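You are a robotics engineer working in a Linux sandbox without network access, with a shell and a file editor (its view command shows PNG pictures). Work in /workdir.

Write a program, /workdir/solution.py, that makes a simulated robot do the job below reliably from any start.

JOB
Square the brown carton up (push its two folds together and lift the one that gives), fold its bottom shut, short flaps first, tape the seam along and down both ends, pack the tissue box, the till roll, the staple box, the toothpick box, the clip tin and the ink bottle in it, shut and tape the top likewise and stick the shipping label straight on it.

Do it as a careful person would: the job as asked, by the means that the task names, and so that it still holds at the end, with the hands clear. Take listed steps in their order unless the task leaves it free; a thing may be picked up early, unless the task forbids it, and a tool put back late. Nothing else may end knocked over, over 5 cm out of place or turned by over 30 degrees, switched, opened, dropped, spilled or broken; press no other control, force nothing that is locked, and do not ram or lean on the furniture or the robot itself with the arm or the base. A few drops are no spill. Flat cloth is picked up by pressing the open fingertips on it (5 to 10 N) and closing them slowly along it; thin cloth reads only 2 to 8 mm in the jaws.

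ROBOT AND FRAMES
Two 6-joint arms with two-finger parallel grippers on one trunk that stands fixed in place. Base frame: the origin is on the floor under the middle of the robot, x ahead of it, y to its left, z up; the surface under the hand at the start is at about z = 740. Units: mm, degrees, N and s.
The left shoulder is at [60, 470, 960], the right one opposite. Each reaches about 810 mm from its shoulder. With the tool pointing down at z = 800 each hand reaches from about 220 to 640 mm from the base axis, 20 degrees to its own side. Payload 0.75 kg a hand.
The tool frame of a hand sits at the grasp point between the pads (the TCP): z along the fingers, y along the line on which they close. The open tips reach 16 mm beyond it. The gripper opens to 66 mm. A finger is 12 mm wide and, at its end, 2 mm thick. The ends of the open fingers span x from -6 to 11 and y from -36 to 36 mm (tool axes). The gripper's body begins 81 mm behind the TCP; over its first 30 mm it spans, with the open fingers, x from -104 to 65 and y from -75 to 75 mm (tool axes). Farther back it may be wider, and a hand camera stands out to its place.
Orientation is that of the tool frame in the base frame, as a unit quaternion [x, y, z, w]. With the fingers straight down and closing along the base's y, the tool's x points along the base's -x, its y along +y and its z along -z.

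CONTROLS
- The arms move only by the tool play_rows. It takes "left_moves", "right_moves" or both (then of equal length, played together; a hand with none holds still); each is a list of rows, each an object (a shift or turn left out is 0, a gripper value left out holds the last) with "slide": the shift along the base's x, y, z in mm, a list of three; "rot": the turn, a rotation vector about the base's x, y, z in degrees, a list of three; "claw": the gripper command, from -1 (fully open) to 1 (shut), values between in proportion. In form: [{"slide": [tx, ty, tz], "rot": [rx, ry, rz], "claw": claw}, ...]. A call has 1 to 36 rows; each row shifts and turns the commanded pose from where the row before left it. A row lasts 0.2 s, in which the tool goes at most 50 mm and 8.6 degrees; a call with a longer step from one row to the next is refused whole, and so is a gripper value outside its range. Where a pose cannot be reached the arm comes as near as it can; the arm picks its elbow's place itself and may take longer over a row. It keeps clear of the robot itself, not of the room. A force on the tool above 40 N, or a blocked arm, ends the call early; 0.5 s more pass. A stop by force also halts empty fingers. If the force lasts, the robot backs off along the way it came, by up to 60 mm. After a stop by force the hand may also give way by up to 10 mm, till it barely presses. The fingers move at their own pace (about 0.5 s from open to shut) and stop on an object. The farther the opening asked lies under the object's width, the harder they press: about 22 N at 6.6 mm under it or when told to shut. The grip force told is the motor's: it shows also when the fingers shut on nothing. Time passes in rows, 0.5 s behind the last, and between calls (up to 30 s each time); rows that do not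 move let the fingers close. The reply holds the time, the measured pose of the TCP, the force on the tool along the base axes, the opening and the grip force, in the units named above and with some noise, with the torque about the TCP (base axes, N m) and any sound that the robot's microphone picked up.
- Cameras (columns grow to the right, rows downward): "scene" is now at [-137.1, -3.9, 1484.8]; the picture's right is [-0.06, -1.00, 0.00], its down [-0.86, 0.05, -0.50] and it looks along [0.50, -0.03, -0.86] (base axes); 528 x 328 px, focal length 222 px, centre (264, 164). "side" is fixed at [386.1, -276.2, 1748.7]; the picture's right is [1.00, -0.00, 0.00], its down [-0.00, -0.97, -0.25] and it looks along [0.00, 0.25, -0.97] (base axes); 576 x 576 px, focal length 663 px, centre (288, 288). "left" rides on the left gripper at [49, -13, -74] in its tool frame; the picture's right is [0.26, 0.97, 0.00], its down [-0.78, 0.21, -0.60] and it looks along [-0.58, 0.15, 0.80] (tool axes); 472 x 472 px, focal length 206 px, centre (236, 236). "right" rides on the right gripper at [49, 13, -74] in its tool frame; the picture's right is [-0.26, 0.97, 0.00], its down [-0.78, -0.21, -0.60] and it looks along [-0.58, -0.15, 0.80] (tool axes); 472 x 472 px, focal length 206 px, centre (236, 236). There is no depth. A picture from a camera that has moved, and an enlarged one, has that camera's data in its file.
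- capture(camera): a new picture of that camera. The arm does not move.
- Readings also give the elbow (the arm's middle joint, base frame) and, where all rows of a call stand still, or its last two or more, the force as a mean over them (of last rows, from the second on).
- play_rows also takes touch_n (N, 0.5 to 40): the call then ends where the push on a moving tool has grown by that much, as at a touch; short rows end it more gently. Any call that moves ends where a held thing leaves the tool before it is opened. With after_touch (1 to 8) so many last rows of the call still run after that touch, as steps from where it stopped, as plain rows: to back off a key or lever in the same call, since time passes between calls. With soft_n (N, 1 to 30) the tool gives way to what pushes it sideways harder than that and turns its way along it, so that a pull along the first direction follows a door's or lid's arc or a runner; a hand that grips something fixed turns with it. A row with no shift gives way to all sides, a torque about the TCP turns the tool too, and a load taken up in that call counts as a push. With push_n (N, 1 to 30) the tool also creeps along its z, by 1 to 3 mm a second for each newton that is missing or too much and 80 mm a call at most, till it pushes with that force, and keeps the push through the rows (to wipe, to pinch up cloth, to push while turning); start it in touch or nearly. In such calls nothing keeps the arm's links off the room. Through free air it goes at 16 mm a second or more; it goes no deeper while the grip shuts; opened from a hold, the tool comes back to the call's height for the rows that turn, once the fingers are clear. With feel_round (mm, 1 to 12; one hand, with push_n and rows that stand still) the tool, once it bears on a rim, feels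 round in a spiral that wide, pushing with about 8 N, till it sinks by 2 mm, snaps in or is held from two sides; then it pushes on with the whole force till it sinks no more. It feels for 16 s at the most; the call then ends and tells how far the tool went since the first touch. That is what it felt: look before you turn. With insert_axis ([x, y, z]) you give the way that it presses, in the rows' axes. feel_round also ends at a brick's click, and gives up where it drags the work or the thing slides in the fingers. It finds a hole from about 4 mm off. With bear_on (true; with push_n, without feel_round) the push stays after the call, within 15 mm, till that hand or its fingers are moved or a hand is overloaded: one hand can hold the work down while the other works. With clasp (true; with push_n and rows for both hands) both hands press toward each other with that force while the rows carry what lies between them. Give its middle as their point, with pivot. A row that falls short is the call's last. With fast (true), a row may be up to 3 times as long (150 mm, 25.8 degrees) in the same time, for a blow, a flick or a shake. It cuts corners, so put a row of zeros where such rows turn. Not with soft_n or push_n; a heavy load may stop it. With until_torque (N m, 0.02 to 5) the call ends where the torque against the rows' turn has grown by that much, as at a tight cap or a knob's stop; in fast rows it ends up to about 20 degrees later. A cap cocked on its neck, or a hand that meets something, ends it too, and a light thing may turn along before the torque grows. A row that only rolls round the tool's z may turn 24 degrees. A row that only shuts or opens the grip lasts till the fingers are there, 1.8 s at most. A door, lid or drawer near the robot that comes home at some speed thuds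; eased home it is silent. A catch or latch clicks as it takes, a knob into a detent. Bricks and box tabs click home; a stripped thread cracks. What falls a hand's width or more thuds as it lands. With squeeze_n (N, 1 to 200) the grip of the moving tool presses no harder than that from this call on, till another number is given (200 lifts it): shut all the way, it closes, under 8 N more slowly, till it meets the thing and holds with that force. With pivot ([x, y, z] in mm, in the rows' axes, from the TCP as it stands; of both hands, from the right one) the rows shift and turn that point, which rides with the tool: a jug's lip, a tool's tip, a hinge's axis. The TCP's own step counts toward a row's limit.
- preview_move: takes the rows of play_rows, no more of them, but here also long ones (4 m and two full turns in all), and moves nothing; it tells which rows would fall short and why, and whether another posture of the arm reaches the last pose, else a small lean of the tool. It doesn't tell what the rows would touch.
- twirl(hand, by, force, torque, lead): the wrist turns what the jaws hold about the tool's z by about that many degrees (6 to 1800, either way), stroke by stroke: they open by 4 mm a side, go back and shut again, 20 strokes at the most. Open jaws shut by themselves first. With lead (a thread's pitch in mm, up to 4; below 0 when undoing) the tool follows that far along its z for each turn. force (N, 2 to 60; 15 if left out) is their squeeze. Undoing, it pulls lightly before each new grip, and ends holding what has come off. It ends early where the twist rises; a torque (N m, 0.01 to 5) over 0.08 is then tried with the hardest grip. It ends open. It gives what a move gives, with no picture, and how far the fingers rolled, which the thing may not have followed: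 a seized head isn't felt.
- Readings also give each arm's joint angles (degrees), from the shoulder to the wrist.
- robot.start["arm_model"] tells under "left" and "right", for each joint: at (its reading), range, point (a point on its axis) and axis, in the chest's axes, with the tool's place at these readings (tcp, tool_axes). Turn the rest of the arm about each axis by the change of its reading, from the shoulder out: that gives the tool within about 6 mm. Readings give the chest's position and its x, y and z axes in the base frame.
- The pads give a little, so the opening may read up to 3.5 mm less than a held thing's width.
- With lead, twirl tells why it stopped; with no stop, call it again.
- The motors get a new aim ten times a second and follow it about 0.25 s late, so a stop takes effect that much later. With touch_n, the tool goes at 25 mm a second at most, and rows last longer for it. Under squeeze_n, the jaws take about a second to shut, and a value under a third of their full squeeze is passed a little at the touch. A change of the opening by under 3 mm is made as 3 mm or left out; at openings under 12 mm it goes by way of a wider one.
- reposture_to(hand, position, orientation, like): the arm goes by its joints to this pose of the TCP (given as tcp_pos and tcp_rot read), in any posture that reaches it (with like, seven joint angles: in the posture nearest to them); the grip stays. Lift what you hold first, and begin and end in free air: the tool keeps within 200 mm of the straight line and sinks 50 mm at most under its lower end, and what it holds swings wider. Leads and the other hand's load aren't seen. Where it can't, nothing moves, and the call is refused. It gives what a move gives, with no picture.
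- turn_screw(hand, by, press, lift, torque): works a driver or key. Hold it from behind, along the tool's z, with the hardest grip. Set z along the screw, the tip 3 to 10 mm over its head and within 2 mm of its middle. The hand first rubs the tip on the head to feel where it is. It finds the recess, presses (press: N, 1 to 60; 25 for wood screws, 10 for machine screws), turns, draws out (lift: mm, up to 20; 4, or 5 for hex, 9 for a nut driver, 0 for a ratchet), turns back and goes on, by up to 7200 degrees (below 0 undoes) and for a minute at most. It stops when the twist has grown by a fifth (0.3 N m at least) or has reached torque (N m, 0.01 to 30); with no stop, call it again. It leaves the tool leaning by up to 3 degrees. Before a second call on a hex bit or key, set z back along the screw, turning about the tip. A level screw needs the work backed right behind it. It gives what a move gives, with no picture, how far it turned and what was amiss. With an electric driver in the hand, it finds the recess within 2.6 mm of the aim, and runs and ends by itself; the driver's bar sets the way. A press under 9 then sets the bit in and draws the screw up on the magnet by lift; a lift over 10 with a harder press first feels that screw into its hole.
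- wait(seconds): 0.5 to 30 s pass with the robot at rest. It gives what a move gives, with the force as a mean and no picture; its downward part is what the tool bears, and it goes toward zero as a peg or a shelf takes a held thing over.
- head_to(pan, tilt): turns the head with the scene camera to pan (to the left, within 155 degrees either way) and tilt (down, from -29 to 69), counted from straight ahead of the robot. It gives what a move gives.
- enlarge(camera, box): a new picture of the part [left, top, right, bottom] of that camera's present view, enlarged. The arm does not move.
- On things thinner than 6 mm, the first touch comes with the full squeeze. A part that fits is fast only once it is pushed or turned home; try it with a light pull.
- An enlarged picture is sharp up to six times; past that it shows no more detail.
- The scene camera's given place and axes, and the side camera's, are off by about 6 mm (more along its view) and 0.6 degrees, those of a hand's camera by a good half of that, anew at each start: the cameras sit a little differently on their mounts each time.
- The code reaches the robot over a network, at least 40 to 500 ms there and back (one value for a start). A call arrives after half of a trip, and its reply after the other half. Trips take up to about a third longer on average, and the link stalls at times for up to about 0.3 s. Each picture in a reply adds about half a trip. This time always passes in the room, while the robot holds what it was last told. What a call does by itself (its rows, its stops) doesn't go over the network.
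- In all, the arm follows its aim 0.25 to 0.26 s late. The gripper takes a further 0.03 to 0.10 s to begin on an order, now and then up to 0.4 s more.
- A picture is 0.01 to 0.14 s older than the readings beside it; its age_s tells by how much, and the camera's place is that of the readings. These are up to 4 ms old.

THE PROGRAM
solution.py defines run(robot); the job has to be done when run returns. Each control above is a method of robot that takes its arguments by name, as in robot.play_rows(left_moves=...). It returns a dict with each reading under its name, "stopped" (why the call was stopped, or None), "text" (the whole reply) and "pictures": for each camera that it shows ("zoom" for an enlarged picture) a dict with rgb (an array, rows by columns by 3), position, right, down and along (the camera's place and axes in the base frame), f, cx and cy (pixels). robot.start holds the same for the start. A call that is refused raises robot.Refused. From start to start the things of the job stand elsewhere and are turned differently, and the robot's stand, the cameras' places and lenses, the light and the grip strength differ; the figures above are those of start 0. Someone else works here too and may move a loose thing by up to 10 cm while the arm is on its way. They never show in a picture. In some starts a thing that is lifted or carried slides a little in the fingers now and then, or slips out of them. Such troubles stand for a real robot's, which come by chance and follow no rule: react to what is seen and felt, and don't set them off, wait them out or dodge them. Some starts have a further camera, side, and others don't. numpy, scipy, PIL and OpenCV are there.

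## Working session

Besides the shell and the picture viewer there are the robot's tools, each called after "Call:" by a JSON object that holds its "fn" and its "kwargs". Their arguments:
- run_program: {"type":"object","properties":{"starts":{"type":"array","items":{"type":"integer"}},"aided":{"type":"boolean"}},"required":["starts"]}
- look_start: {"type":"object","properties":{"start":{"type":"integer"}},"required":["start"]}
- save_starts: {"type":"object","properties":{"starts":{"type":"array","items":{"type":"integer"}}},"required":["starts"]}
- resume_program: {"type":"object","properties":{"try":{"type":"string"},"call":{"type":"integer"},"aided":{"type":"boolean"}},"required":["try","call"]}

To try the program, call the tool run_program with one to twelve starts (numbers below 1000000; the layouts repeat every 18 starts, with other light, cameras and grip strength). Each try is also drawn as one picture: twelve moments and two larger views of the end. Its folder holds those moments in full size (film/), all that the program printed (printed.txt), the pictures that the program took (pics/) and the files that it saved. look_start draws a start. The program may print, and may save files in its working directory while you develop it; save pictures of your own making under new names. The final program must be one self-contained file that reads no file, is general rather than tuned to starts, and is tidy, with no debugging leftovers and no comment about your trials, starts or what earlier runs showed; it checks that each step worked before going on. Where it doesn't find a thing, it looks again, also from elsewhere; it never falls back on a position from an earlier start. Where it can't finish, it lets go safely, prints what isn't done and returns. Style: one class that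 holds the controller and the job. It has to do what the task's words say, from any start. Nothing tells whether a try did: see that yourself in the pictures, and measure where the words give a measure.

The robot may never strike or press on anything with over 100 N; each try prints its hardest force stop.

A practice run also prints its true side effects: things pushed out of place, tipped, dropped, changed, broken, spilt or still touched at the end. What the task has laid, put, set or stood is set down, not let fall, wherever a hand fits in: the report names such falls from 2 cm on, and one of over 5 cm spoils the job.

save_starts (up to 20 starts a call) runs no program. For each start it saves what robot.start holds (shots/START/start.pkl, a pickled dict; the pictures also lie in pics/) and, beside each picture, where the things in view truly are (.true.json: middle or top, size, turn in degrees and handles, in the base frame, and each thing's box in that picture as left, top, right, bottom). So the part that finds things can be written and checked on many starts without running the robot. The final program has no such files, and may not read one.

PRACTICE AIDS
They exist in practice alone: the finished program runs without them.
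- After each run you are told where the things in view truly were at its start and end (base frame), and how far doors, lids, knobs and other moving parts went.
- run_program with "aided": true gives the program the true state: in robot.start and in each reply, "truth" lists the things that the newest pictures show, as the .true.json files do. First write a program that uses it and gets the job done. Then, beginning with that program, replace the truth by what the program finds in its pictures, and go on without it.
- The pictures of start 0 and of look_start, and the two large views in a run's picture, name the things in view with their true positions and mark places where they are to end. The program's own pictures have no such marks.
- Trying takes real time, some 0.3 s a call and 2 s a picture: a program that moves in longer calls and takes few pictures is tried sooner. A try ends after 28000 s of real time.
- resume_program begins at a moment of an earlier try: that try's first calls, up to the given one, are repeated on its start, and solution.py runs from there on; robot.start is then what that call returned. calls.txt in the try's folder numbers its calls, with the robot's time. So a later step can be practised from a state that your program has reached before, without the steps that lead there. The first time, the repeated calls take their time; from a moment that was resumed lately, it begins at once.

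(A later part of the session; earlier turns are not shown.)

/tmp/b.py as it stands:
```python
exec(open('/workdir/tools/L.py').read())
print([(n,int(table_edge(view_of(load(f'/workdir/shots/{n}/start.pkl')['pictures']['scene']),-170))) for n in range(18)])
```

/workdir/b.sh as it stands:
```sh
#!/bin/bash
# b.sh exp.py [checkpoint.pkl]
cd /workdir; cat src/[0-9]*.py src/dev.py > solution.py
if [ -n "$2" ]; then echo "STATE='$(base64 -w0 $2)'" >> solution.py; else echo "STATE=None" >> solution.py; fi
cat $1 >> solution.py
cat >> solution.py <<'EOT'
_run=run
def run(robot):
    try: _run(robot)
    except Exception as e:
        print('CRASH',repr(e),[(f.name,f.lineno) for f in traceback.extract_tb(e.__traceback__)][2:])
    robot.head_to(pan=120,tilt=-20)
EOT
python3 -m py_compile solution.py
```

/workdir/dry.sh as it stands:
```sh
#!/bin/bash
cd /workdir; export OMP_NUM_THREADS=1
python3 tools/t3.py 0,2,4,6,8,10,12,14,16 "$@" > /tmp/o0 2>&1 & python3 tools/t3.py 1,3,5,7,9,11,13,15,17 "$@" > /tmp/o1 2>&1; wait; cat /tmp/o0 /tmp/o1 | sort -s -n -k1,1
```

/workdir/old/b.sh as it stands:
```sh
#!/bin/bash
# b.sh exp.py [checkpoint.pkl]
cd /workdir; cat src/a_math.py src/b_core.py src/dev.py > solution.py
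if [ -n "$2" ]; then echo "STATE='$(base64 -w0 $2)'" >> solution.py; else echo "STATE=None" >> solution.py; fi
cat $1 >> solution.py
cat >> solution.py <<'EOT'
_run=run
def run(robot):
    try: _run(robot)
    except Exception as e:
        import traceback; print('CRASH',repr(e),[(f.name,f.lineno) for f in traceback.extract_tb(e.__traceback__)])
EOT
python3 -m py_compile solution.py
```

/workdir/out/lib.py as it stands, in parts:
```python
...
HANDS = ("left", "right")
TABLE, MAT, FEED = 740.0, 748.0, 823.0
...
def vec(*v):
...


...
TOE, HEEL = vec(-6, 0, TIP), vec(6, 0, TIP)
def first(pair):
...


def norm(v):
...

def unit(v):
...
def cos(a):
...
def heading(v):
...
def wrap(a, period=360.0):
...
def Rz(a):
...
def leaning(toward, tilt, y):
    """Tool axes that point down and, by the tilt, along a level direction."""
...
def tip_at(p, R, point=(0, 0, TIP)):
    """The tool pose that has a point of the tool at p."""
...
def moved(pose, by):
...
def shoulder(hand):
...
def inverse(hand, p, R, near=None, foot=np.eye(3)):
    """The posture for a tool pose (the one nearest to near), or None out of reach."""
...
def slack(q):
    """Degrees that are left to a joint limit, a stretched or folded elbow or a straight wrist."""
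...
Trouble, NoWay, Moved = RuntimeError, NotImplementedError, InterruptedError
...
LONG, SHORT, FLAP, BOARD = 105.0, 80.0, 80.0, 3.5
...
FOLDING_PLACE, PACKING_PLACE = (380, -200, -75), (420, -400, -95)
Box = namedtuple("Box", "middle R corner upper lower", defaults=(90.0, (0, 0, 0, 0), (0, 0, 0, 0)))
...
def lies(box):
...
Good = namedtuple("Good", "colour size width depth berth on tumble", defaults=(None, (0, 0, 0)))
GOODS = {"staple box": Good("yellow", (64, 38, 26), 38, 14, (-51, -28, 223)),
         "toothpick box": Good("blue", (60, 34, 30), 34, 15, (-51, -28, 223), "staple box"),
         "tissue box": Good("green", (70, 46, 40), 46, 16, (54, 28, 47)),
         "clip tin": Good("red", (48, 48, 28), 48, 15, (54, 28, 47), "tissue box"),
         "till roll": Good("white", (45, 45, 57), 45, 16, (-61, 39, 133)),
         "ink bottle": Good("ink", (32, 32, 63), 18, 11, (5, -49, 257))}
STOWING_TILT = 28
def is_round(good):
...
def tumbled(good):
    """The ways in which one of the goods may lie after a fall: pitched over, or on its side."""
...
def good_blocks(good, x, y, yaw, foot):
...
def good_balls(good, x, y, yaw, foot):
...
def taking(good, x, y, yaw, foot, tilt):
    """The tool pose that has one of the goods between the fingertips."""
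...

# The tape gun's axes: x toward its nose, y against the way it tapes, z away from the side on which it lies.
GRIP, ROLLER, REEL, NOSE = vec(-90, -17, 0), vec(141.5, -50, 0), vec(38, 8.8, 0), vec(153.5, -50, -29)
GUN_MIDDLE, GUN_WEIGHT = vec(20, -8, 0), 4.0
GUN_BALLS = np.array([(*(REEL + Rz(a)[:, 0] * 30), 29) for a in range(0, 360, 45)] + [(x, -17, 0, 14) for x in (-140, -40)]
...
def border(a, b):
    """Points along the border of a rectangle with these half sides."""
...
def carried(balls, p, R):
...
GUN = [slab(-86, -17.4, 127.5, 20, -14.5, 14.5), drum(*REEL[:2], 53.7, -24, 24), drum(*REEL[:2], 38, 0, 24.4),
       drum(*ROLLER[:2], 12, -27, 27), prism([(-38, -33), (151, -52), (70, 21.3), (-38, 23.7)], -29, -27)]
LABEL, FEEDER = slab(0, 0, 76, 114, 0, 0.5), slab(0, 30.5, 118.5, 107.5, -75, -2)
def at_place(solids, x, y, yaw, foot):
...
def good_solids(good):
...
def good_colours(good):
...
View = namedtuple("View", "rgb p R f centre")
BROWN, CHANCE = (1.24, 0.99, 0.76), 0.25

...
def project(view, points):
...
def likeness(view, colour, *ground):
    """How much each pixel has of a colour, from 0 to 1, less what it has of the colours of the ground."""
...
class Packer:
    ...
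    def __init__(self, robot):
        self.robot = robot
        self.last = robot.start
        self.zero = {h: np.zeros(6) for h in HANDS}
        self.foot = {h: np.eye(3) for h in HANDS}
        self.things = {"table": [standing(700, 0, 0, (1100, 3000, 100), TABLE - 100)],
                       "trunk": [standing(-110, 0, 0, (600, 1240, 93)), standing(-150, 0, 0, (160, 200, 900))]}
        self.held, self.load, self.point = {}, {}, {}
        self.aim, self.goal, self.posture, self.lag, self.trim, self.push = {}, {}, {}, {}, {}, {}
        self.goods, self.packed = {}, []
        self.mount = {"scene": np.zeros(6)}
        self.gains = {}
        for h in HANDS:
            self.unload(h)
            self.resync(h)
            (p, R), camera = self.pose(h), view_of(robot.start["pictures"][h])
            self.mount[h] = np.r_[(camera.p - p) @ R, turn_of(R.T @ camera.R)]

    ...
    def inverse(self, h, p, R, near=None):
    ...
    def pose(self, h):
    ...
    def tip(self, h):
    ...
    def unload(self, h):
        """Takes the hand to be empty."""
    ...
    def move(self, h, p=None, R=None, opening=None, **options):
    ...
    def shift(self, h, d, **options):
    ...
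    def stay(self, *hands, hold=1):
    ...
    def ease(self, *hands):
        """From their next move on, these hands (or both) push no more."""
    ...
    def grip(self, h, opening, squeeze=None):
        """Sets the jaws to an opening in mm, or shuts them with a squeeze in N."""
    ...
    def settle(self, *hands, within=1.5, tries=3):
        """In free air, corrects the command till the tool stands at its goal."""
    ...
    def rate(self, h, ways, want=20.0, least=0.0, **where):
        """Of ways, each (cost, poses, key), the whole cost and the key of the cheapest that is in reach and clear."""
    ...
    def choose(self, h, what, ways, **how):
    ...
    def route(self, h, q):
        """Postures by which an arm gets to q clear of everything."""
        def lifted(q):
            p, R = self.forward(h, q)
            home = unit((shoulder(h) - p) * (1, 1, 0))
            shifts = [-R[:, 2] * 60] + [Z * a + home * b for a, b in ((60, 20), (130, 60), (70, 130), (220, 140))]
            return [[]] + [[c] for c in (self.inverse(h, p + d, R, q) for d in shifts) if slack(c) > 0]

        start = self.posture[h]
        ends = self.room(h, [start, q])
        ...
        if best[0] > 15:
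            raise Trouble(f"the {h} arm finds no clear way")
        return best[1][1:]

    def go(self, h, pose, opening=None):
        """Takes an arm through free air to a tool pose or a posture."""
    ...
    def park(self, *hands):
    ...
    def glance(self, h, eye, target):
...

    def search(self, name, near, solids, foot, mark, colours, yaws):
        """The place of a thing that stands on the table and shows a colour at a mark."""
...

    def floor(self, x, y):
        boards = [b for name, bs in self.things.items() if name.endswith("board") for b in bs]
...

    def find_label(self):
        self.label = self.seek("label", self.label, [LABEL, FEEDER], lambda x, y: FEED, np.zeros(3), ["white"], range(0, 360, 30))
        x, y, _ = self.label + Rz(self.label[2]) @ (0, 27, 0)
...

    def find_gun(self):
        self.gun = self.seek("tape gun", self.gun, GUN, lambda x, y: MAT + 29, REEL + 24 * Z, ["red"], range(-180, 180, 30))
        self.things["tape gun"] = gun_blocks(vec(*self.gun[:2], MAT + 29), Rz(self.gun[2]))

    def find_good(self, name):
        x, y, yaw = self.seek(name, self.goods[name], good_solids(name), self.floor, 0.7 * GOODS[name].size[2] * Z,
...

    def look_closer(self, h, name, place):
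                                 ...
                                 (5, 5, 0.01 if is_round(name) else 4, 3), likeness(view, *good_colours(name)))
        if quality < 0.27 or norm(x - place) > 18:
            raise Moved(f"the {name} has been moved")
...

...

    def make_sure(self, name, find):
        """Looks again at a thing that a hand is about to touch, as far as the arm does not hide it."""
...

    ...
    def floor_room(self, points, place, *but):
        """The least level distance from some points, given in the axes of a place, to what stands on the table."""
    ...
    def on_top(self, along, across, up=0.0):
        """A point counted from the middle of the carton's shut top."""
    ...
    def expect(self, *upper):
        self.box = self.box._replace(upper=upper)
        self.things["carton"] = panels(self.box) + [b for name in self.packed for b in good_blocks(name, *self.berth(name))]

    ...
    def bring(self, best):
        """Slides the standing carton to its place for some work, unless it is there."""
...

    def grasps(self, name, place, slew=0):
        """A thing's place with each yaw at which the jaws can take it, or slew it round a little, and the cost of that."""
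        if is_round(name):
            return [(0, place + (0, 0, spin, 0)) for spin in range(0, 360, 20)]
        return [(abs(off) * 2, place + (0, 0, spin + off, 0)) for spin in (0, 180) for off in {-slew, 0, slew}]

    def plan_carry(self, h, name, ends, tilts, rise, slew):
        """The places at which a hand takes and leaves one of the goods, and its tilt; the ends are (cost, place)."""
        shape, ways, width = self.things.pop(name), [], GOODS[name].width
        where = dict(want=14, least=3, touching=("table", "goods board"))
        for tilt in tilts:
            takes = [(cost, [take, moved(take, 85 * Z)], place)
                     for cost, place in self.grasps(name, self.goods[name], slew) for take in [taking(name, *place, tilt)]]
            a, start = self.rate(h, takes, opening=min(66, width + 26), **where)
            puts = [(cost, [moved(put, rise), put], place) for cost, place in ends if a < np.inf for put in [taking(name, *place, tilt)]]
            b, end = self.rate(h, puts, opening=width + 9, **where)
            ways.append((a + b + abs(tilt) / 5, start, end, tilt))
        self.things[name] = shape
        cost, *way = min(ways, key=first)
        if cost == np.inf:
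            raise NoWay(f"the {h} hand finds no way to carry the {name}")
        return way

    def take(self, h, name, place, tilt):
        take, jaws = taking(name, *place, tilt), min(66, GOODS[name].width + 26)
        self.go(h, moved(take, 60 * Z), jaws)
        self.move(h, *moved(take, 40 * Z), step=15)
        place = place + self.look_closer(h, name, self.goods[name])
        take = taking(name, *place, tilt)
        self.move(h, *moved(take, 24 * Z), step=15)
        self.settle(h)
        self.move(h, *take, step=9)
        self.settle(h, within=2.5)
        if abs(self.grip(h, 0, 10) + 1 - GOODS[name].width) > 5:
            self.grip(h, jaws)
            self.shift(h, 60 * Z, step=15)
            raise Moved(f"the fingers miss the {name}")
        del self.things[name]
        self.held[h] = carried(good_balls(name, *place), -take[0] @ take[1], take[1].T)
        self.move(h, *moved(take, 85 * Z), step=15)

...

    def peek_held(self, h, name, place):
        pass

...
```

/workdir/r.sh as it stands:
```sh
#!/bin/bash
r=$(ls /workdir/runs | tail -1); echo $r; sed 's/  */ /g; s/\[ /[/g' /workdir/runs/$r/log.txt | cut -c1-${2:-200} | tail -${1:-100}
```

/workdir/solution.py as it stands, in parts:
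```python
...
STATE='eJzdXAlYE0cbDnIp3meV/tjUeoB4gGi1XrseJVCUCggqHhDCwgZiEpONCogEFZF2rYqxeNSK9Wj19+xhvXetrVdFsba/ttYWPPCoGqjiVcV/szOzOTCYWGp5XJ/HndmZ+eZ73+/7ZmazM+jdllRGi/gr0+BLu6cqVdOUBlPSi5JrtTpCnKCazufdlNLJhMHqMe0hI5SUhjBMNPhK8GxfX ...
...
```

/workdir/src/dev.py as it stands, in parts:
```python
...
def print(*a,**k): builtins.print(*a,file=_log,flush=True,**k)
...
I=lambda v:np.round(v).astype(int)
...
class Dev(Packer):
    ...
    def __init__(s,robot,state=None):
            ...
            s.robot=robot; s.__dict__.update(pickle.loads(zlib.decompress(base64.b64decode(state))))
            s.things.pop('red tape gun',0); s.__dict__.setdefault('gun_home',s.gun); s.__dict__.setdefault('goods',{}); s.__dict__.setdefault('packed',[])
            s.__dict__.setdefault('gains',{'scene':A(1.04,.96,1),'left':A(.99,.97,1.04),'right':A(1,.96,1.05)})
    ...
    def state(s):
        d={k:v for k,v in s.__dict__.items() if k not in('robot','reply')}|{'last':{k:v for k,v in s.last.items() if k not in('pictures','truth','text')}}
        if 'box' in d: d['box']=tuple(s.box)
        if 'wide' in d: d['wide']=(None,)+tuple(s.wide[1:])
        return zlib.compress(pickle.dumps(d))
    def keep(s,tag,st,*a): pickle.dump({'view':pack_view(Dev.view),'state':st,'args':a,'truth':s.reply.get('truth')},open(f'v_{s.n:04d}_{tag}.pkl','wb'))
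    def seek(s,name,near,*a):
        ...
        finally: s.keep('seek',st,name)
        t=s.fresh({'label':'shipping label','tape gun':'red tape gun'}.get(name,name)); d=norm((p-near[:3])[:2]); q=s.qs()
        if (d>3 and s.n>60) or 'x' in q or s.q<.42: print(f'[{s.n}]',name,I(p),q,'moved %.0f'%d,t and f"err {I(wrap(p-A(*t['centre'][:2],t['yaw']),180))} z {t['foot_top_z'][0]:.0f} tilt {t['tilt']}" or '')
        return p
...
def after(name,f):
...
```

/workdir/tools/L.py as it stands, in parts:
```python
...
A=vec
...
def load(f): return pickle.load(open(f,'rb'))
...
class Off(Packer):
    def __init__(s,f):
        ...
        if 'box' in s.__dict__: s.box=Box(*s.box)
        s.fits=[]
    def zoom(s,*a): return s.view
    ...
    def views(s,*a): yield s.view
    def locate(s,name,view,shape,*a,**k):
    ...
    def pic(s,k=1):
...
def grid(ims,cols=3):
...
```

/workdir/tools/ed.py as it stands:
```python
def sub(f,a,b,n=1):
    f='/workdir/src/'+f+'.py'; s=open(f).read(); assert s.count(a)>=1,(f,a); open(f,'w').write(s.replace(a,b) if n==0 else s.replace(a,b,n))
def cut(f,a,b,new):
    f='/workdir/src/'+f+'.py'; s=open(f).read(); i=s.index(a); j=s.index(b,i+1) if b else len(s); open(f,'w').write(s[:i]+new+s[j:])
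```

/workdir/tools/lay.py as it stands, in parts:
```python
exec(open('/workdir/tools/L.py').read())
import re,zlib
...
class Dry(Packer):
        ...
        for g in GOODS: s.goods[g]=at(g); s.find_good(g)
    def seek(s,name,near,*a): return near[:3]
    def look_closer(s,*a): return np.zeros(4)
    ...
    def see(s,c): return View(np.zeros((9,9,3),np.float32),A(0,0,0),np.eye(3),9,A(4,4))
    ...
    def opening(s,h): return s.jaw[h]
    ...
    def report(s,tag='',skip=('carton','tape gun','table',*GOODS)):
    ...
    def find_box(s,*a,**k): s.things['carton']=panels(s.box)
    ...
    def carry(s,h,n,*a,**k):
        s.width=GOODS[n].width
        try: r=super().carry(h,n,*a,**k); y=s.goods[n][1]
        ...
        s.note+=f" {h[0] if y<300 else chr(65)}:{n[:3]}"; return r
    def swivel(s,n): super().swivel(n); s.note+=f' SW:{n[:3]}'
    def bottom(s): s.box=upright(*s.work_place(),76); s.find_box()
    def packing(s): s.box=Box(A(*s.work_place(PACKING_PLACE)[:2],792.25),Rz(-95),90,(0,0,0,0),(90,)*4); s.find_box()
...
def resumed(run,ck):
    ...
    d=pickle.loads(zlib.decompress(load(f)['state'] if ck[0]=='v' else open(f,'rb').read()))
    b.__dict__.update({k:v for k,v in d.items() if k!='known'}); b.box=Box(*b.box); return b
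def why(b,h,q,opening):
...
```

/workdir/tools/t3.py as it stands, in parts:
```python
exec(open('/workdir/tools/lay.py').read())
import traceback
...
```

View /workdir/out/m.png

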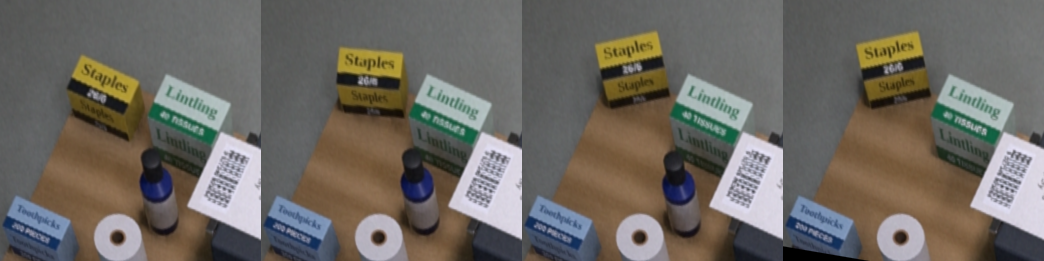

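```bash
cd /workdir && cat > /tmp/e.py <<'E'
exec(open('/workdir/tools/ed.py').read())
cut('8_pack','    def grasps(self',None,'''    def grasps(self, name, place, slew=0):
        """A thing's place with each yaw at which the jaws can take it, or slew it round a little, and the cost of that."""
        if is_round(self.forms[name]):
            return [(0, place + (0, 0, spin, 0)) for spin in range(0, 360, 20)]
        spins = [0] if slew and name == "ink bottle" else (0, 180)
        return [(abs(off) * 2, place + (0, 0, spin + off, 0)) for spin in spins for off in {-slew, 0, slew}]

    def plan_carry(self, h, name, ends, tilts, rise):
        """The places at which a hand takes and leaves one of the goods, and its tilt; the ends are (cost, place)."""
        shape, good, ways = self.things.pop(name), self.forms[name], []
        slew, where = 0.7 * (66 - good.width) * (len(tilts) > 1), dict(want=14, least=3, touching=("table", "goods board"))
        for tilt in tilts:
            takes = [(cost, [take, moved(take, 85 * Z)], place)
                     for cost, place in self.grasps(name, self.goods[name], slew) for take in [taking(good, *place, tilt)]]
            a, start = self.rate(h, takes, opening=min(66, good.width + 26), **where)
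            puts = [(cost, [moved(put, rise), put], place) for cost, place in ends if a < np.inf for put in [putting(good, *place, tilt)]]
            b, end = self.rate(h, puts, opening=good.width + 9, **where)
            ways.append((a + b + abs(tilt) / 5 - 200 * rights(good, tilt), start, end, tilt))
        self.things[name] = shape
        cost, *way = min(ways, key=first)
        if cost == np.inf:
            raise NoWay(f"the {h} hand finds no way to carry the {name}")
        return way

    def take(self, h, name, place, tilt):
        """Lifts one of the goods; tells the pose in which it was gripped."""
        good = self.forms[name]
        take, jaws = taking(good, *place, tilt), min(66, good.width + 26)
        self.go(h, moved(take, 60 * Z), jaws)
        self.move(h, *moved(take, (good.depth + 25) * Z), step=15)
        place = place + self.look_closer(h, name, self.goods[name])
        take = taking(good, *place, tilt)
        self.move(h, *moved(take, (good.depth + 9) * Z), step=15)
        self.settle(h)
        free = not self.move(h, *take, step=9) and norm(self.pose(h)[0] - take[0]) < 8
        if free:
            self.settle(h, within=2.5, tries=1)
        if not free or abs(self.grip(h, 0, 10) + 1 - good.width) > 5:
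            self.grip(h, jaws)
            self.shift(h, 60 * Z, step=15)
            raise Moved(f"the fingers miss the {name}")
        del self.things[name]
        self.held[h] = carried(good_balls(good, *place), -take[0] @ take[1], take[1].T)
        self.move(h, *moved(take, 85 * Z), step=15)
        return take

    def put(self, h, name, pose, rise):
        self.move(h, *moved(pose, 22 * Z), step=15)
        self.settle(h)
        self.move(h, *pose, step=6)
        self.unload(h)
        width = self.forms[name].width
        arrived = self.opening(h) > width - 8
        self.grip(h, width + 9)
        self.shift(h, rise, step=15)
        if not arrived:
            raise Moved(f"the {name} has slipped out of the hand")

    def carry(self, h, name, ends, tilts=(-48, -36, -25, -12, 0, 15, 30, 40, 48), rise=70 * Z):
        """Takes one of the goods to the best of some places."""
        start, end, tilt = self.plan_carry(h, name, ends, tilts, rise)
        put, take = putting(self.forms[name], *end, tilt), self.take(h, name, start, tilt)
        try:
            self.go(h, moved(put, rise))
        except Trouble:
            self.go(h, moved(take, 85 * Z))
            self.put(h, name, take, 70 * Z)
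            self.note_good(name, start)
            raise
        self.settle(h, within=3)
        self.put(h, name, put, rise)
        if rights(self.forms[name], tilt):
            self.forms[name] = GOODS[name]
        self.note_good(name, end)

    def pass_on(self, h, name):
        """Sets one of the goods down beside the carton, as the right hand can take it."""
        good, spots = GOODS[name], []
        for along, across in product(range(-170, -261, -15), range(-150, 61, 30)):
            x, y, _ = self.on_top(along, across)
            if x > self.edge + 60 and self.floor_room([(0, 0)], (x, y, 0), name) > good.size[0] / 2 + 15:
                for yaw in range(0, 360, 20):
                    qs = [self.inverse("right", *taking(good, x, y, yaw, TABLE + up, STOWING_TILT)) for up in (0, 85)]
                    if min(map(slack, qs)) > 4:
                        room = self.room("right", qs, 66, ("table", name)).min()
                        spots.append((max(0, 25 - room) ** 2 / 5 + max(0, 20 - slack(qs[0])), vec(x, y, yaw, TABLE)))
        if is_round(good):
            spots = {tuple(spot[:2]): (cost, spot) for cost, spot in sorted(spots, key=first, reverse=True)}.values()
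        spins = range(0, 360, 20 if is_round(good) else 180)
        self.carry(h, name, [(cost, spot + (0, 0, spin, 0)) for cost, spot in spots if cost < 80 for spin in spins])

    def set_aside(self, name, wanted):
        """The left hand takes one of the goods away from another, to the free part of the table."""
        spots = [(x, y) for x, y in product(self.edge + np.arange(140, 300, 30), range(330, 451, 30))
                 if self.floor_room([(0, 0)], (x, y, 0), name) > 60 and self.between(wanted, (x, y)) > 230]
        self.carry("left", name, [(0, vec(*spot, yaw, TABLE)) for spot in spots for yaw in (-30, 0, 30, 150, 180, 210)])

    def between(self, name, place):
        return norm(self.goods[name][:2] - place[:2])

    def draw_near(self, name):
        """Presses the left fingertips on one end of a far box and draws it toward the arm, which also turns it."""
        (x, y, yaw, foot), (a, b, c), ways = self.goods[name], self.forms[name].size, []
        out = vec(x, y, 0) - shoulder("left")
        C = Rz(heading(out))
        for end, aside, tilt in product((1, -1), (-30, 0, 30), (36, 44, 52)):
            spot = vec(x, y, foot + c) + Rz(yaw)[:, 0] * end * (a / 2 - 12) + C[:, 0] * (b / 2 - 13)
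            by = -60 * C @ Rz(aside)[:, 0]
            if norm(out[:2]) > 640 and self.floor_room([by[:2] / 2, by[:2]], (*spot[:2], 0), name, "goods board") > b - 10:
                poses = [tip_at(spot + d, C @ leaning(X, tilt, Y), HEEL) for d in (45 * Z, 0, by, by + 45 * Z)]
                ways.append((tilt / 5 + abs(aside) / 10 + (spot - (x, y, 0)) @ C[:, 0], poses, poses))
        poses = self.choose("left", f"draw the {name}", ways, least=3, opening=6, touching=(name, "goods board", "table"))
        self.go("left", poses[0], 6)
        self.settle("left")
        off = self.look_closer("left", name, self.goods[name])[[0, 1, 3]]
        self.move("left", *moved(poses[1], off), step=8)
        self.push["left"] = -6 * Z - 2 * C[:, 0]
        self.stay("left")
        self.move("left", *moved(poses[2], off), step=6, hold=1)
        self.ease()
        self.move("left", *poses[3])

    def berth(self, name):
        (along, across, yaw), on = GOODS[name].berth, GOODS[name].on
        foot = TABLE + 2 * BOARD + (self.forms[on].size[2] if on else 0)
        return vec(*self.on_top(along, across)[:2], heading(self.box.R[:, 0]) + yaw, foot)

    def stow(self, name):
        if self.forms[name].tumble[1]:
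            raise NoWay(f"the {name} has fallen over")
        self.carry("right", name, [(0, self.berth(name))], [STOWING_TILT], Z * (TABLE + 205 - self.berth(name)[3]))
        self.packed.append(name)
        del self.things[name]

    def pack_next(self):
        """Stows the next of the goods, or else does what brings that nearer."""
        name, *later = (name for name in GOODS if name not in self.packed)
        around = sorted((self.between(name, self.goods[other]), other) for other in later)
        steps = [(self.stow, name), (self.pass_on, "left", name), (self.pass_on, "right", name), (self.draw_near, name)]
        for step, *args in steps + [(self.set_aside, other, name) for gap, other in around if gap < 210]:
            with suppress(NoWay):
                return step(*args)
        raise Trouble(f"no hand reaches the {name}")

    def in_carton(self, name):
        """Whether the right hand sees the colour of one of the goods in the open carton."""
        view = self.glance("right", self.on_top(0, 0, 250), self.box.middle)
        self.park("right")
        places = spots(view, likeness(view, *good_colours(GOODS[name])), TABLE + 40)
        return any((np.abs((p - self.box.middle) @ self.box.R) < (LONG, SHORT, FLAP)).all() for p in places)

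    def pack(self):
        upset = False
        for _ in range(30):
            self.park(*HANDS)
            self.find_box()
            if len(self.packed) == len(GOODS):
                return
            self.bring(PACKING_PLACE)
            for name in [name for name in GOODS if name not in self.packed]:
                try:
                    self.find_good(name, upset)
                except Trouble:
                    if not self.in_carton(name):
                        raise
                    self.packed.append(name)
            upset = len(self.packed) < len(GOODS)
            with suppress(Moved):
                upset = upset and self.pack_next()
        raise Trouble("the goods do not stay in the fingers")
''')
sub('2_shapes','''

# The tape gun's axes''','''

def rights(good, tilt):
    """Whether a thing has pitched over and a hand that takes it at this tilt can stand it up."""
    return good.tumble[1] > 0 and tilt < -30


def putting(good, x, y, yaw, foot, tilt):
    """The tool pose that sets down what was taken at a tilt."""
    if rights(good, tilt):
        return tip_at(vec(x, y, foot + good.size[0] / 2), Rz(yaw) @ leaning(X, tilt + 90, Y))
    return taking(good, x, y, yaw, foot, tilt)


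# The tape gun's axes''')
sub('6_fold','good_blocks(name, *self.berth(name))','good_blocks(self.forms[name], *self.berth(name))')
sub('3_motion','self.goods, self.packed = {}, []','self.goods, self.forms, self.packed = {}, dict(GOODS), []')
sub('3_motion','((60, 20), (130, 60), (70, 130), (220, 140))','((60, 20), (130, -10), (130, 60), (70, 130), (220, 140))')
sub('3_motion','raise Trouble(f"the {h} arm finds no clear way")','raise NoWay(f"the {h} arm finds no clear way")')
cut('4_look','    def search(self','    def floor(','''    def search(self, name, near, shapes, foot, mark, colours):
        """The place of a thing that stands on the table and shows a colour at a mark, and the number of its shape.

        Its shapes are (solids, yaws to try), the likeliest first."""
        for view in self.views(vec(*near[:2], MAT + 30), 170):
            tint, fits = likeness(view, *colours), []
            likely = [p for p in spots(view, tint, foot(*near[:2]) + mark[2]) if self.edge - 20 < p[0] < 790][:6]
            for k, (solids, yaws) in enumerate(shapes):
                guesses = [(*(p - Rz(yaw) @ mark)[:2], yaw) for p in likely for yaw in yaws]
                quality, place, _ = self.locate(name, view, lambda x: at_place(solids, *x, foot(*x[:2])), guesses,
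                                                (8, 8, 12 if len(yaws) > 1 else 0.01), tint)
                fits.append((quality - 0.05 * (k > 0), place, k))
            quality, place, k = max(fits, key=first)
            if quality > {"label": 0.6, "tape gun": 0.45}.get(name, 0.33):
                return vec(*place, k)
        raise Trouble(f"the {name} is not to be seen")

''')
sub('4_look','self.seek("label", self.label, [LABEL, FEEDER], lambda x, y: FEED, np.zeros(3), ["white"], range(0, 360, 30))','self.seek("label", self.label, [([LABEL, FEEDER], ALL_ROUND)], lambda x, y: FEED, np.zeros(3), ["white"])[:3]')
sub('4_look','self.seek("tape gun", self.gun, GUN, lambda x, y: MAT + 29, REEL + 24 * Z, ["red"], range(-180, 180, 30))','self.seek("tape gun", self.gun, [(GUN, ALL_ROUND)], lambda x, y: MAT + 29, REEL + 24 * Z, ["red"])[:3]')
sub('2_sight','BROWN, CHANCE = (1.24, 0.99, 0.76), 0.25','BROWN, CHANCE, ALL_ROUND = (1.24, 0.99, 0.76), 0.25, range(-180, 180, 30)')
cut('4_look','    def find_good(self','        if quality < 0.27','''    def find_good(self, name, upset=False):
        """Finds one of the goods; if things may have been upset, then also how it lies."""
        good = GOODS[name]
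        forms = [good] + tumbled(good) if upset else [self.forms[name]]
        shapes = [(good_solids(form), [0] if is_round(form) else ALL_ROUND if is_round(good) else range(0, 180, 30)) for form in forms]
        x, y, yaw, k = self.seek(name, self.goods[name], shapes, self.floor, 0.7 * forms[-1].size[2] * Z, good_colours(good))
        self.forms[name] = forms[int(k)]
        self.note_good(name, vec(x, y, yaw, self.floor(x, y)))

    def note_good(self, name, place):
        self.goods[name], self.things[name] = place, good_blocks(self.forms[name], *place)

    def look_closer(self, h, name, place):
        """How far one of the goods is off a place, as the hand over it sees it."""
        view, good = self.see(h), self.forms[name]
        quality, x, _ = self.locate(name, view, lambda x: at_place(good_solids(good), *x), [place + (0, 0, 0, up) for up in (-5, 0, 5)],
                                    (5, 5, 0.01 if is_round(good) else 4, 3), likeness(view, *good_colours(good)))
''')
sub('dev',"s.__dict__.setdefault('packed',[])","s.__dict__.setdefault('packed',[]); s.forms={k:Good(*v) for k,v in s.__dict__.get('forms',GOODS).items()}")
sub('dev',"        if 'box' in d: d['box']=tuple(s.box)\n","        if 'box' in d: d['box']=tuple(s.box)\n        d['forms']={k:tuple(v) for k,v in s.forms.items()}\n")
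sub('dev',"d=norm((p-near[:3])[:2])","d=norm(p[:2]-near[:2])")
sub('dev',"I(wrap(p-A(","I(wrap(p[:3]-A(")
sub('dev',"if (d>3 and s.n>60) or 'x' in q or s.q<.42:","if (d>7 and s.n>70) or p[3] or s.q<.37:")
cut('dev',"    def peek_held","    def make_sure","")
E
python3 /tmp/e.py; python3 - <<'E'
s=open('/workdir/tools/lay.py').read()
s=s.replace("def seek(s,name,near,*a): return near[:3]","def seek(s,name,near,*a): return A(*near[:3],0)")
s=s.replace("s.width=GOODS[n].width","s.width=s.forms[n].width")
s=s.replace("""def swivel(s,n): super().swivel(n); s.note+=f' SW:{n[:3]}'""","""def draw_near(s,n):
        super().draw_near(n); s.note+=f' SW:{n[:3]}'; p=s.tip('left'); d=unit((A(*s.goods[n][:2],0)-p)*(1,1,0)); s.note_good(n,A(*(p+20*d)[:2],heading(d),748))""")
s=s.replace("b.box=Box(*b.box); return b","b.box=Box(*b.box); b.forms={k:Good(*v) for k,v in b.forms.items()}; return b")
open('/workdir/tools/lay.py','w').write(s)
s=open('/workdir/tools/L.py').read()
s=s.replace("        s.fits=[]","        s.fits=[]; s.forms={k:Good(*v) for k,v in s.__dict__.get('forms',GOODS).items()}")
open('/workdir/tools/L.py','w').write(s)
E
cat > /tmp/a.py <<'E'
exec(open('/workdir/tools/L.py').read())
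import collections
R=collections.defaultdict(list)
for run in sorted(glob.glob('runs/11[03]_*')):
    seen={}
    for f in sorted(glob.glob(run+'/v_*_seek.pkl')):
        d=load(f); n=d['args'][0]; t=[t for t in d['truth'] or [] if t['name']==n]
        if n in GOODS and t and not t[0]['tilt'] and norm(A(*t[0]['centre'])-seen.get(n,0))>30:
            seen[n]=A(*t[0]['centre']); b=Off(f)
            b.goods[n]=A(*seen[n],0)
            try: b.find_good(n,True)
            except Trouble: continue
            q=[x[0] for x in b.fits[-(2 if is_round(GOODS[n]) else 3):]]; R[n].append(round(100*(q[0]-max(q[1:]))))
for n in R: print(n,len(R[n]),sorted(R[n])[:10])
E
time python3 /tmp/a.py & 
python3 - <<'E'
exec(open('/workdir/tools/lay.py').read())
b=resumed('113_start60','v_0378_seek'); b.note_good('staple box',A(342,-109,142,740)); b.pack_next(); b.report()
for n,name in((0,'ink bottle'),(0,'till roll'),(3,'clip tin')):
  for yaw in (0,90,180,270) if name=='ink bottle' else (0,90):
    b=Dry(n); b.packing(); b.packed=[g for g in GOODS if g!=name]; [b.things.pop(g) for g in b.packed]; b.forms[name]=tumbled(GOODS[name])[0]; b.goods[name][2]=yaw
    try: b.pack(); b.report(yaw)
    except Trouble as e: print(name,yaw,e,b.note[:60])
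E
wait
```

```text
6 | l sl 37 cl 171 trunk | r sl 22 cl 58 trunk arms 471  r:sta
ink bottle 0 the goods do not stay in the fingers  l:ink l:ink l:ink l:ink l:ink l:ink l:ink l:ink l:ink l:ink
0 90 | l sl 14 cl 11 trunk | r sl 14 cl 46 goods b arms 394  l:ink l:ink r:ink
0 180 | l sl 21 cl 9 label | r sl 14 cl 46 goods b arms 459  l:ink r:ink
0 270 | l sl 12 cl 12 goods b | r sl 14 cl 46 goods b arms 459  l:ink r:ink
0 0 | l sl 20 cl 12 goods b | r sl 15 cl 42 goods b arms 461  l:til r:til
0 90 | l sl 19 cl 12 goods b | r sl 15 cl 42 goods b arms 425  l:til l:til r:til
3 0 | l sl 12 cl 12 goods b | r sl 16 cl 50 goods b arms 352  l:cli l:cli r:cli
3 90 | l sl 20 cl 12 goods b | r sl 16 cl 50 goods b arms 352  l:cli r:cli
staple box 30 [-6, -1, 2, 5, 6, 6, 8, 10, 12, 12]
toothpick box 24 [4, 5, 5, 6, 7, 8, 9, 10, 10, 10]
tissue box 34 [0, 2, 3, 3, 3, 4, 5, 5, 6, 7]
clip tin 27 [-36, -36, -32, -21, 3, 3, 7, 7, 9, 9]
till roll 27 [-24, -11, -6, -3, 0, 2, 3, 6, 10, 11]
ink bottle 29 [1, 5, 7, 7, 8, 11, 12, 12, 12, 13]
real	1m11.835s
user	1m8.979s
sys	0m0.414s
```

```bash
cd /workdir && python3 - <<'E'
s=open('/tmp/a.py').read()
s=s.replace("if n in GOODS and t","if n in ('clip tin','till roll','staple box') and t").replace("R=coll","ims=[]\nR=coll")
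s=s.replace("for n in R:","""            if R[n][-1]<-4:
                print(f[5:],np.round(q,2)*100,seen[n],b.goods[n]); im=b.pic(1); u=project(b.view,A(*b.goods[n][:2],770)).astype(int); ims.append(im[max(0,u[1]-90):u[1]+90,max(0,u[0]-120):u[0]+120])
grid(ims,4)
for n in []:""")
open('/tmp/b.py','w').write(s)
E
python3 /tmp/b.py
```

```text
110_start41/v_0058_seek.pkl [ 9. 45.] [576. 124. 762.] [ 562.   122.1 -176.6  748. ]
110_start41/v_0059_seek.pkl [39. 50.] [477. 199. 776.] [ 478.4  198.9 -160.4  748. ]
110_start50/v_0403_seek.pkl [59. 27. 66.] [293.  55. 753.] [287.7  52.6 100.2 740. ]
113_start63/v_0060_seek.pkl [ 8. 41.] [642. 247. 762.] [ 632.6  242.5 -165.5  748. ]
113_start67/v_0066_seek.pkl [ 2. 38.] [634. 228. 762.] [621.3 226.8  11.5 748. ]
113_start67/v_0381_seek.pkl [17. 38.] [577. 414. 754.] [ 561.   409.2 -154.4  740. ]
113_start72/v_0065_seek.pkl [29. 54.] [528. 184. 776.] [ 365.8  221.  -101.6  748. ]
113_start72/v_0520_seek.pkl [51. 57.] [380.  29. 768.] [615.   38.4 -81.8 740. ]
```

View /workdir/out/m.png

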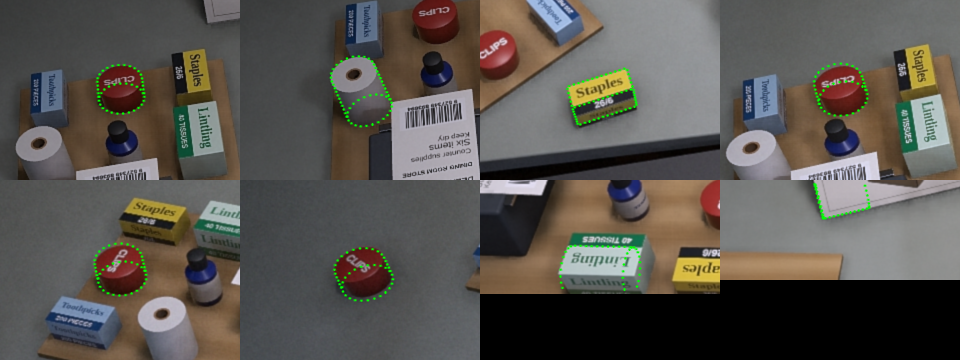

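```bash
cd /workdir && cat > /tmp/e.py <<'E'
exec(open('/workdir/tools/ed.py').read())
cut('8_pack','    def pack(self',None,'''    def account_for(self, name):
        """Finds one of the goods that is still to be packed; it may have been upset, or have slipped into the carton."""
        with suppress(Trouble):
            return self.find_good(name)
        if self.doubt[name] and self.in_carton(name):
            return self.packed.append(name)
        self.doubt[name] = 2
        self.find_good(name)

    def pack(self):
        for _ in range(30):
            self.park(*HANDS)
            self.find_box()
            for name in GOODS.keys() - self.packed:
                self.account_for(name)
            if len(self.packed) == len(GOODS):
                return
            self.bring(PACKING_PLACE)
            with suppress(Moved):
                self.pack_next()
        raise Trouble("the goods do not stay in the fingers")
''')
sub('8_pack','''        place = place + self.look_closer(h, name, self.goods[name])
''','''        self.doubt[name] += 1
        place = place + self.look_closer(h, name, self.goods[name])
        self.doubt[name] += 1
''')
sub('8_pack','''            raise Moved(f"the {name} has slipped out of the hand")
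''','''            raise Moved(f"the {name} has slipped out of the hand")
        self.doubt[name] = 0
''')
sub('8_pack','''            puts = [(cost, [moved(put, rise), put], place) for cost, place in ends if a < np.inf for put in [putting(good, *place, tilt)]]
''','''            headlong = 40 * (good.tumble[1] > 0 and not rights(good, tilt))
            puts = [(cost + headlong * cos(place[2] - heading(put[0] - shoulder(h))), [moved(put, rise), put], place)
                    for cost, place in ends if a < np.inf for put in [putting(good, *place, tilt)]]
''')
sub('3_motion','self.goods, self.forms, self.packed = {}, dict(GOODS), []','self.goods, self.forms, self.doubt, self.packed = {}, dict(GOODS), dict.fromkeys(GOODS, 0), []')
sub('4_look','def find_good(self, name, upset=False):','def find_good(self, name):')
sub('4_look','if things may have been upset, then also how it lies','after a slip or two misses, also how it lies')
sub('4_look','if upset else','if self.doubt[name] > 1 else')
sub('4_look','0.7 * forms[-1].size[2] * Z','0.7 * forms[0].size[2] * Z')
sub('4_look','''                fits.append((quality - 0.05 * (k > 0), place, k))
''','''                if k and likely:
                    quality -= 0.04 + norm(place[:2] - near[:2]) / 3000
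                fits.append((quality, place, k))
''')
sub('dev',"s.__dict__.setdefault('packed',[]);","s.__dict__.setdefault('packed',[]); s.__dict__.setdefault('doubt',dict.fromkeys(GOODS,0));")
E
python3 /tmp/e.py; cat > e.py <<'E'
def run(robot):
    b=Dev(robot,STATE)
    after('draw_near',lambda s:print('drawn'))
    b.pack(); print('DONE')
E
./b.sh e.py runs/113_start67/ck_350.pkl
```

```text
(no output)
```

Call:
{"fn": "resume_program", "kwargs": {"try": "113_start67", "call": 350, "aided": true}}

```text
start 67: the program ran to its end; ended at 876 s after 112 calls; force stops 0; side effects: none; picture: runs/120_start67/film.png
truly, at the start (base frame, mm): brown carton middle [510.0, -205.0, 742.0], turned -99.0 degrees; tissue box middle [664.0, 107.0, 768.0], turned -115.0 degrees; brown carton inside top [466.0, -198.0, 823.0], turned -99.0 degrees; till roll middle [522.0, 172.0, 776.0], turned 155.0 degrees; staple box middle [704.0, 195.0, 761.0], turned -115.0 degrees; toothpick box middle [563.0, 260.0, 763.0], turned -115.0 degrees; clip tin middle [634.0, 228.0, 762.0], turned 155.0 degrees; ink bottle middle [593.0, 139.0, 779.0], turned 155.0 degrees; shipping label middle [545.0, 35.0, 823.0], turned 155.0 degrees; label feeder middle [534.0, 11.0, 785.0], turned 155.0 degrees; brown carton left bottom flap middle [427.0, -167.0, 748.0], turned to 0.0 degrees (shut 90.0, open 0.0); brown carton front bottom flap middle [420.0, -191.0, 742.0], turned to 0.0 degrees (shut 90.0, open 0.0); goods board middle [578.0, 108.0, 744.0], turned 155.0 degrees; brown carton left wall middle [514.0, -180.0, 748.0], turned to 2.0 degrees (shut 90.0, open 0.0); brown carton back bottom flap middle [396.0, -349.0, 751.0], turned to 0.0 degrees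 (shut 90.0, open 0.0)
truly, at the end (base frame, mm): brown carton middle [492.0, -365.0, 792.0], turned -95.0 degrees; tissue box middle [664.0, 107.0, 768.0], turned -115.0 degrees; brown carton inside top [411.0, -358.0, 748.0], turned -95.0 degrees; till roll middle [522.0, 172.0, 776.0], turned 155.0 degrees; staple box middle [388.0, -304.0, 760.0], turned -52.0 degrees; toothpick box middle [520.0, 275.0, 761.0], turned -108.0 degrees; clip tin middle [568.0, 267.0, 762.0], turned -180.0 degrees; ink bottle middle [593.0, 139.0, 779.0], turned 155.0 degrees; shipping label middle [545.0, 35.0, 823.0], turned 155.0 degrees; brown carton right top flap middle [401.0, -465.0, 880.0], turned to 0.0 degrees (shut 90.0, open 0.0); brown carton back top flap middle [330.0, -352.0, 884.0], turned to 1.2 degrees (shut 90.0, open 0.0); brown carton right wall middle [400.0, -465.0, 792.0], turned to 89.1 degrees (shut 90.0, open 0.0); brown carton front top flap middle [492.0, -365.0, 884.0], turned to 0.4 degrees (shut 90.0, open 0.0); brown carton back wall middle [329.0, -352.0, 792.0], turned to 90.9 degrees (shut 90.0, open 0.0); red tape gun middle [451.0, -596.0, 777.0], turned 14.0 degrees; brown carton right bottom flap middle [404.0, -424.0, 746.0], turned to 89.9 degrees (shut 90.0, open 0.0)
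truly, parts that move: brown carton left bottom flap turns from 90 (shut) to 0 (open) degrees: 0 at the start, 0 to 93.5 on the way, 89.9 at the end; brown carton front bottom flap turns from 90 (shut) to 0 (open) degrees: 0 at the start, -1.8 to 90.3 on the way, 90.2 at the end; brown carton left wall turns from 90 (shut) to 0 (open) degrees: 2 at the start, 2 to 135 on the way, 89.1 at the end; brown carton back bottom flap turns from 90 (shut) to 0 (open) degrees: 0 at the start, -7.1 to 90.3 on the way, 90.1 at the end; brown carton back wall turns from 90 (shut) to 0 (open) degrees: 178 at the start, 45 to 178 on the way, 90.9 at the end; brown carton back top flap turns from 90 (shut) to 0 (open) degrees: 0 at the start, 0 to 4.2 on the way, 1.2 at the end; brown carton left top flap turns from 90 (shut) to 0 (open) degrees: 0 at the start, 0 to 0 on the way, -0 at the end; brown carton front top flap turns from 90 (shut) to 0 (open) degrees: 0 at the start, -8.4 to 4.1 on the way, 0.4 at the end
```

```bash
cd /workdir && ./r.sh 30 150
```

```text
120_start67
drawn
[370] clip tin [614 240 0 0] q=0.53 moved 19 err [-3 1 7] z 748 tilt 0
[373] staple box [660 243 73 0] q=0.55x2 moved 62 err [-3 1 -1] z 748 tilt 0
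[381] closer l stap [5 1 0 -6] q=0.60
drawn
[389] clip tin [564 268 0 0] q=0.48x2 moved 57 err [-4 1 -1] z 748 tilt 0
[394] staple box [624 285 74 0] q=0.45x4 moved 55 err [3 0 7] z 740 tilt 12
[397] toothpick box [521 279 75 0] q=0.33 moved 43 err [1 4 3] z 740 tilt 20
[398] RESYNC left [-0.5 -1.2 2.8 0.4 -1.8 -1.8]
[401] closer l stap [-6 -4 -5 0] q=0.39
[411] RESYNC left [-0.3 0.6 -2. -0.1 1.8 0.9]
CRASH RuntimeError('no hand reaches the toothpick box') [('pack', 2014), ('pack_next', 1986)]
```

```bash
cd /workdir && cat > /tmp/e.py <<'E'
exec(open('/workdir/tools/ed.py').read())
cut('8_pack','    def draw_near(self','        poses = self.choose("left", f"draw','''    def draw_near(self, name):
        """Presses the left fingertips on a far box and draws it toward the arm."""
        (x, y, yaw, foot), (a, b, c), ways = self.goods[name], self.forms[name].size, []
        out = vec(x, y, 0) - shoulder("left")
        C, rim = Rz(heading(out)), border(a / 2, b / 2)
        for aside, tilt in product(range(-45, 46, 15), (36, 44, 52)) if norm(out[:2]) > 590 and c <= b else ():
            spot, by = vec(x, y, foot + c) + C[:, 0] * (b / 2 - 14), -50 * C @ Rz(aside)[:, 0]
            if min(self.floor_room(rim, (x, y, yaw) + by * k, name, "goods board") for k in (0.5, 1, 1.3)) > 2:
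                poses = [tip_at(spot + d, C @ leaning(X, tilt, Y), HEEL) for d in (45 * Z, 0, by, by + 45 * Z)]
                uneven = np.std([self.floor(*(x, y) + by[:2] + Rz(yaw)[:2, :2] @ p) for p in rim])
                ways.append((tilt / 5 + abs(aside) / 10 + 3 * uneven, poses, poses))
''')
sub('8_pack','''                 if self.floor_room([(0, 0)], (x, y, 0), name) > 60 and self.between(wanted, (x, y)) > 230]
        self.carry("left", name, [(0, vec(*spot, yaw, TABLE)) for spot in spots for yaw in (-30, 0, 30, 150, 180, 210)])
''','''                 if self.floor_room([(0, 0)], (x, y, 0), name) > 55 and self.between(wanted, (x, y)) > gap + 50]
        self.carry("left", name, [(-min(260, self.between(wanted, spot)) / 5, vec(*spot, yaw, TABLE))
                                  for spot in spots for yaw in (-30, 0, 30, 150, 180, 210)])
''')
sub('8_pack','def set_aside(self, name, wanted):','def set_aside(self, name, wanted, gap):')
sub('8_pack','np.arange(140, 300, 30), range(330, 451, 30)','np.arange(110, 330, 30), range(330, 481, 30)')
sub('8_pack','(self.set_aside, other, name) for','(self.set_aside, other, name, gap) for')
E
python3 /tmp/e.py; python3 - <<'E'
s=open('/workdir/tools/lay.py').read()
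s=s.replace("s.note_good(n,A(*(p+20*d)[:2],heading(d),748))","s.note_good(n,A(*(p-9*d)[:2],*s.goods[n][2:]))")
open('/workdir/tools/lay.py','w').write(s)
E
./dry.sh -'b.packing()' 'b.pack()' | sed 's/ l:\(...\) r:\1/ \1/g; s/| r sl.*arms [0-9]*//' | cut -c1-170; ./b.sh e.py runs/113_start67/ck_350.pkl
```

```text
0 pack() | l sl 15 cl 12 goods b   r:sta too tis r:cli til ink
1 pack() | l sl 18 cl 12 goods b   sta r:too tis cli r:til ink
2 pack() | l sl 20 cl 12 goods b   sta r:too tis r:cli r:til r:ink
3 pack() | l sl 23 cl 12 goods b   sta too tis cli til ink
4 pack() | l sl 14 cl 12 goods b   r:sta too tis cli til ink
5 pack() | l sl 2 cl 12 goods b   sta too tis cli til ink
6 pack() | l sl 13 cl 12 goods b   sta r:too tis r:cli r:til ink
7 pack() | l sl 5 cl 12 goods b   r:sta too tis r:cli til ink
8 pack() | l sl 15 cl 12 goods b   sta too tis cli til ink
9 pack() | l sl 7 cl 12 label   sta too tis cli til ink
10 pack() | l sl 17 cl 12 goods b   sta r:too tis r:cli r:til ink
11 pack() | l sl 6 cl 5 label   A:cli SW:sta SW:sta A:ink SW:sta sta too tis cli til ink
12 pack() | l sl 18 cl 12 goods b   sta r:too tis r:cli r:til ink
13 pack() | l sl 5 cl 12 goods b   A:cli SW:sta SW:sta A:too sta too SW:tis SW:tis SW:tis tis cli til ink
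14 pack() | l sl 21 cl 11 goods b   sta r:too tis cli til ink
15 pack() | l sl 20 cl 12 goods b   sta too tis cli til ink
16 pack() | l sl 11 cl 12 label   sta too tis cli til ink
17 pack() | l sl 19 cl 12 goods b   sta r:too tis r:cli r:til ink
```

Call:
{"fn": "resume_program", "kwargs": {"try": "113_start67", "call": 350, "aided": true}}

```text
start 67: the program ran to its end; ended at 1200 s after 302 calls; force stops 0; side effects: tc ink was dropped, not set down; ink bottle was let fall 10 cm into its place; picture: runs/121_start67/film.png
truly, at the start (base frame, mm): brown carton middle [510.0, -205.0, 742.0], turned -99.0 degrees; tissue box middle [664.0, 107.0, 768.0], turned -115.0 degrees; brown carton inside top [466.0, -198.0, 823.0], turned -99.0 degrees; till roll middle [522.0, 172.0, 776.0], turned 155.0 degrees; staple box middle [704.0, 195.0, 761.0], turned -115.0 degrees; toothpick box middle [563.0, 260.0, 763.0], turned -115.0 degrees; clip tin middle [634.0, 228.0, 762.0], turned 155.0 degrees; ink bottle middle [593.0, 139.0, 779.0], turned 155.0 degrees; shipping label middle [545.0, 35.0, 823.0], turned 155.0 degrees; label feeder middle [534.0, 11.0, 785.0], turned 155.0 degrees; brown carton left bottom flap middle [427.0, -167.0, 748.0], turned to 0.0 degrees (shut 90.0, open 0.0); brown carton front bottom flap middle [420.0, -191.0, 742.0], turned to 0.0 degrees (shut 90.0, open 0.0); goods board middle [578.0, 108.0, 744.0], turned 155.0 degrees; brown carton left wall middle [514.0, -180.0, 748.0], turned to 2.0 degrees (shut 90.0, open 0.0); brown carton back bottom flap middle [396.0, -349.0, 751.0], turned to 0.0 degrees (shut 90.0, open 0.0)
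truly, at the end (base frame, mm): brown carton middle [492.0, -365.0, 792.0], turned -95.0 degrees; tissue box middle [642.0, 152.0, 768.0], turned -115.0 degrees; brown carton inside top [411.0, -358.0, 748.0], turned -95.0 degrees; till roll middle [522.0, 172.0, 776.0], turned 155.0 degrees; staple box middle [389.0, -309.0, 760.0], turned -52.0 degrees; toothpick box middle [389.0, -307.0, 788.0], turned -53.0 degrees; clip tin middle [601.0, 478.0, 754.0], turned 165.0 degrees; ink bottle middle [619.0, 357.0, 756.0], turned 158.0 degrees; shipping label middle [545.0, 35.0, 823.0], turned 155.0 degrees; brown carton right top flap middle [401.0, -465.0, 880.0], turned to 0.0 degrees (shut 90.0, open 0.0); brown carton back top flap middle [330.0, -352.0, 884.0], turned to 1.2 degrees (shut 90.0, open 0.0); brown carton right wall middle [400.0, -465.0, 792.0], turned to 89.1 degrees (shut 90.0, open 0.0); brown carton front top flap middle [492.0, -365.0, 884.0], turned to 0.4 degrees (shut 90.0, open 0.0); brown carton back wall middle [329.0, -352.0, 792.0], turned to 90.9 degrees (shut 90.0, open 0.0); red tape gun middle [451.0, -596.0, 777.0], turned 14.0 degrees; brown carton right bottom flap middle [404.0, -424.0, 746.0], turned to 89.9 degrees (shut 90.0, open 0.0)
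truly, parts that move: brown carton left bottom flap turns from 90 (shut) to 0 (open) degrees: 0 at the start, 0 to 89.9 on the way, 89.9 at the end; brown carton front bottom flap turns from 90 (shut) to 0 (open) degrees: 0 at the start, 0 to 90.2 on the way, 90.2 at the end; brown carton left wall turns from 90 (shut) to 0 (open) degrees: 2 at the start, 2 to 89.1 on the way, 89.1 at the end; brown carton back bottom flap turns from 90 (shut) to 0 (open) degrees: 0 at the start, 0 to 90.2 on the way, 90.2 at the end; brown carton front top flap turns from 90 (shut) to 0 (open) degrees: 0.4 at the start, 0.4 to 0.4 on the way, 0.4 at the end; brown carton left top flap turns from 90 (shut) to 0 (open) degrees: -0 at the start, -0 to -0 on the way, -0 at the end; brown carton right top flap turns from 90 (shut) to 0 (open) degrees: 0 at the start, 0 to 0 on the way, 0 at the end; brown carton back top flap turns from 90 (shut) to 0 (open) degrees: 1.2 at the start, 1.2 to 1.2 on the way, 1.2 at the end
```

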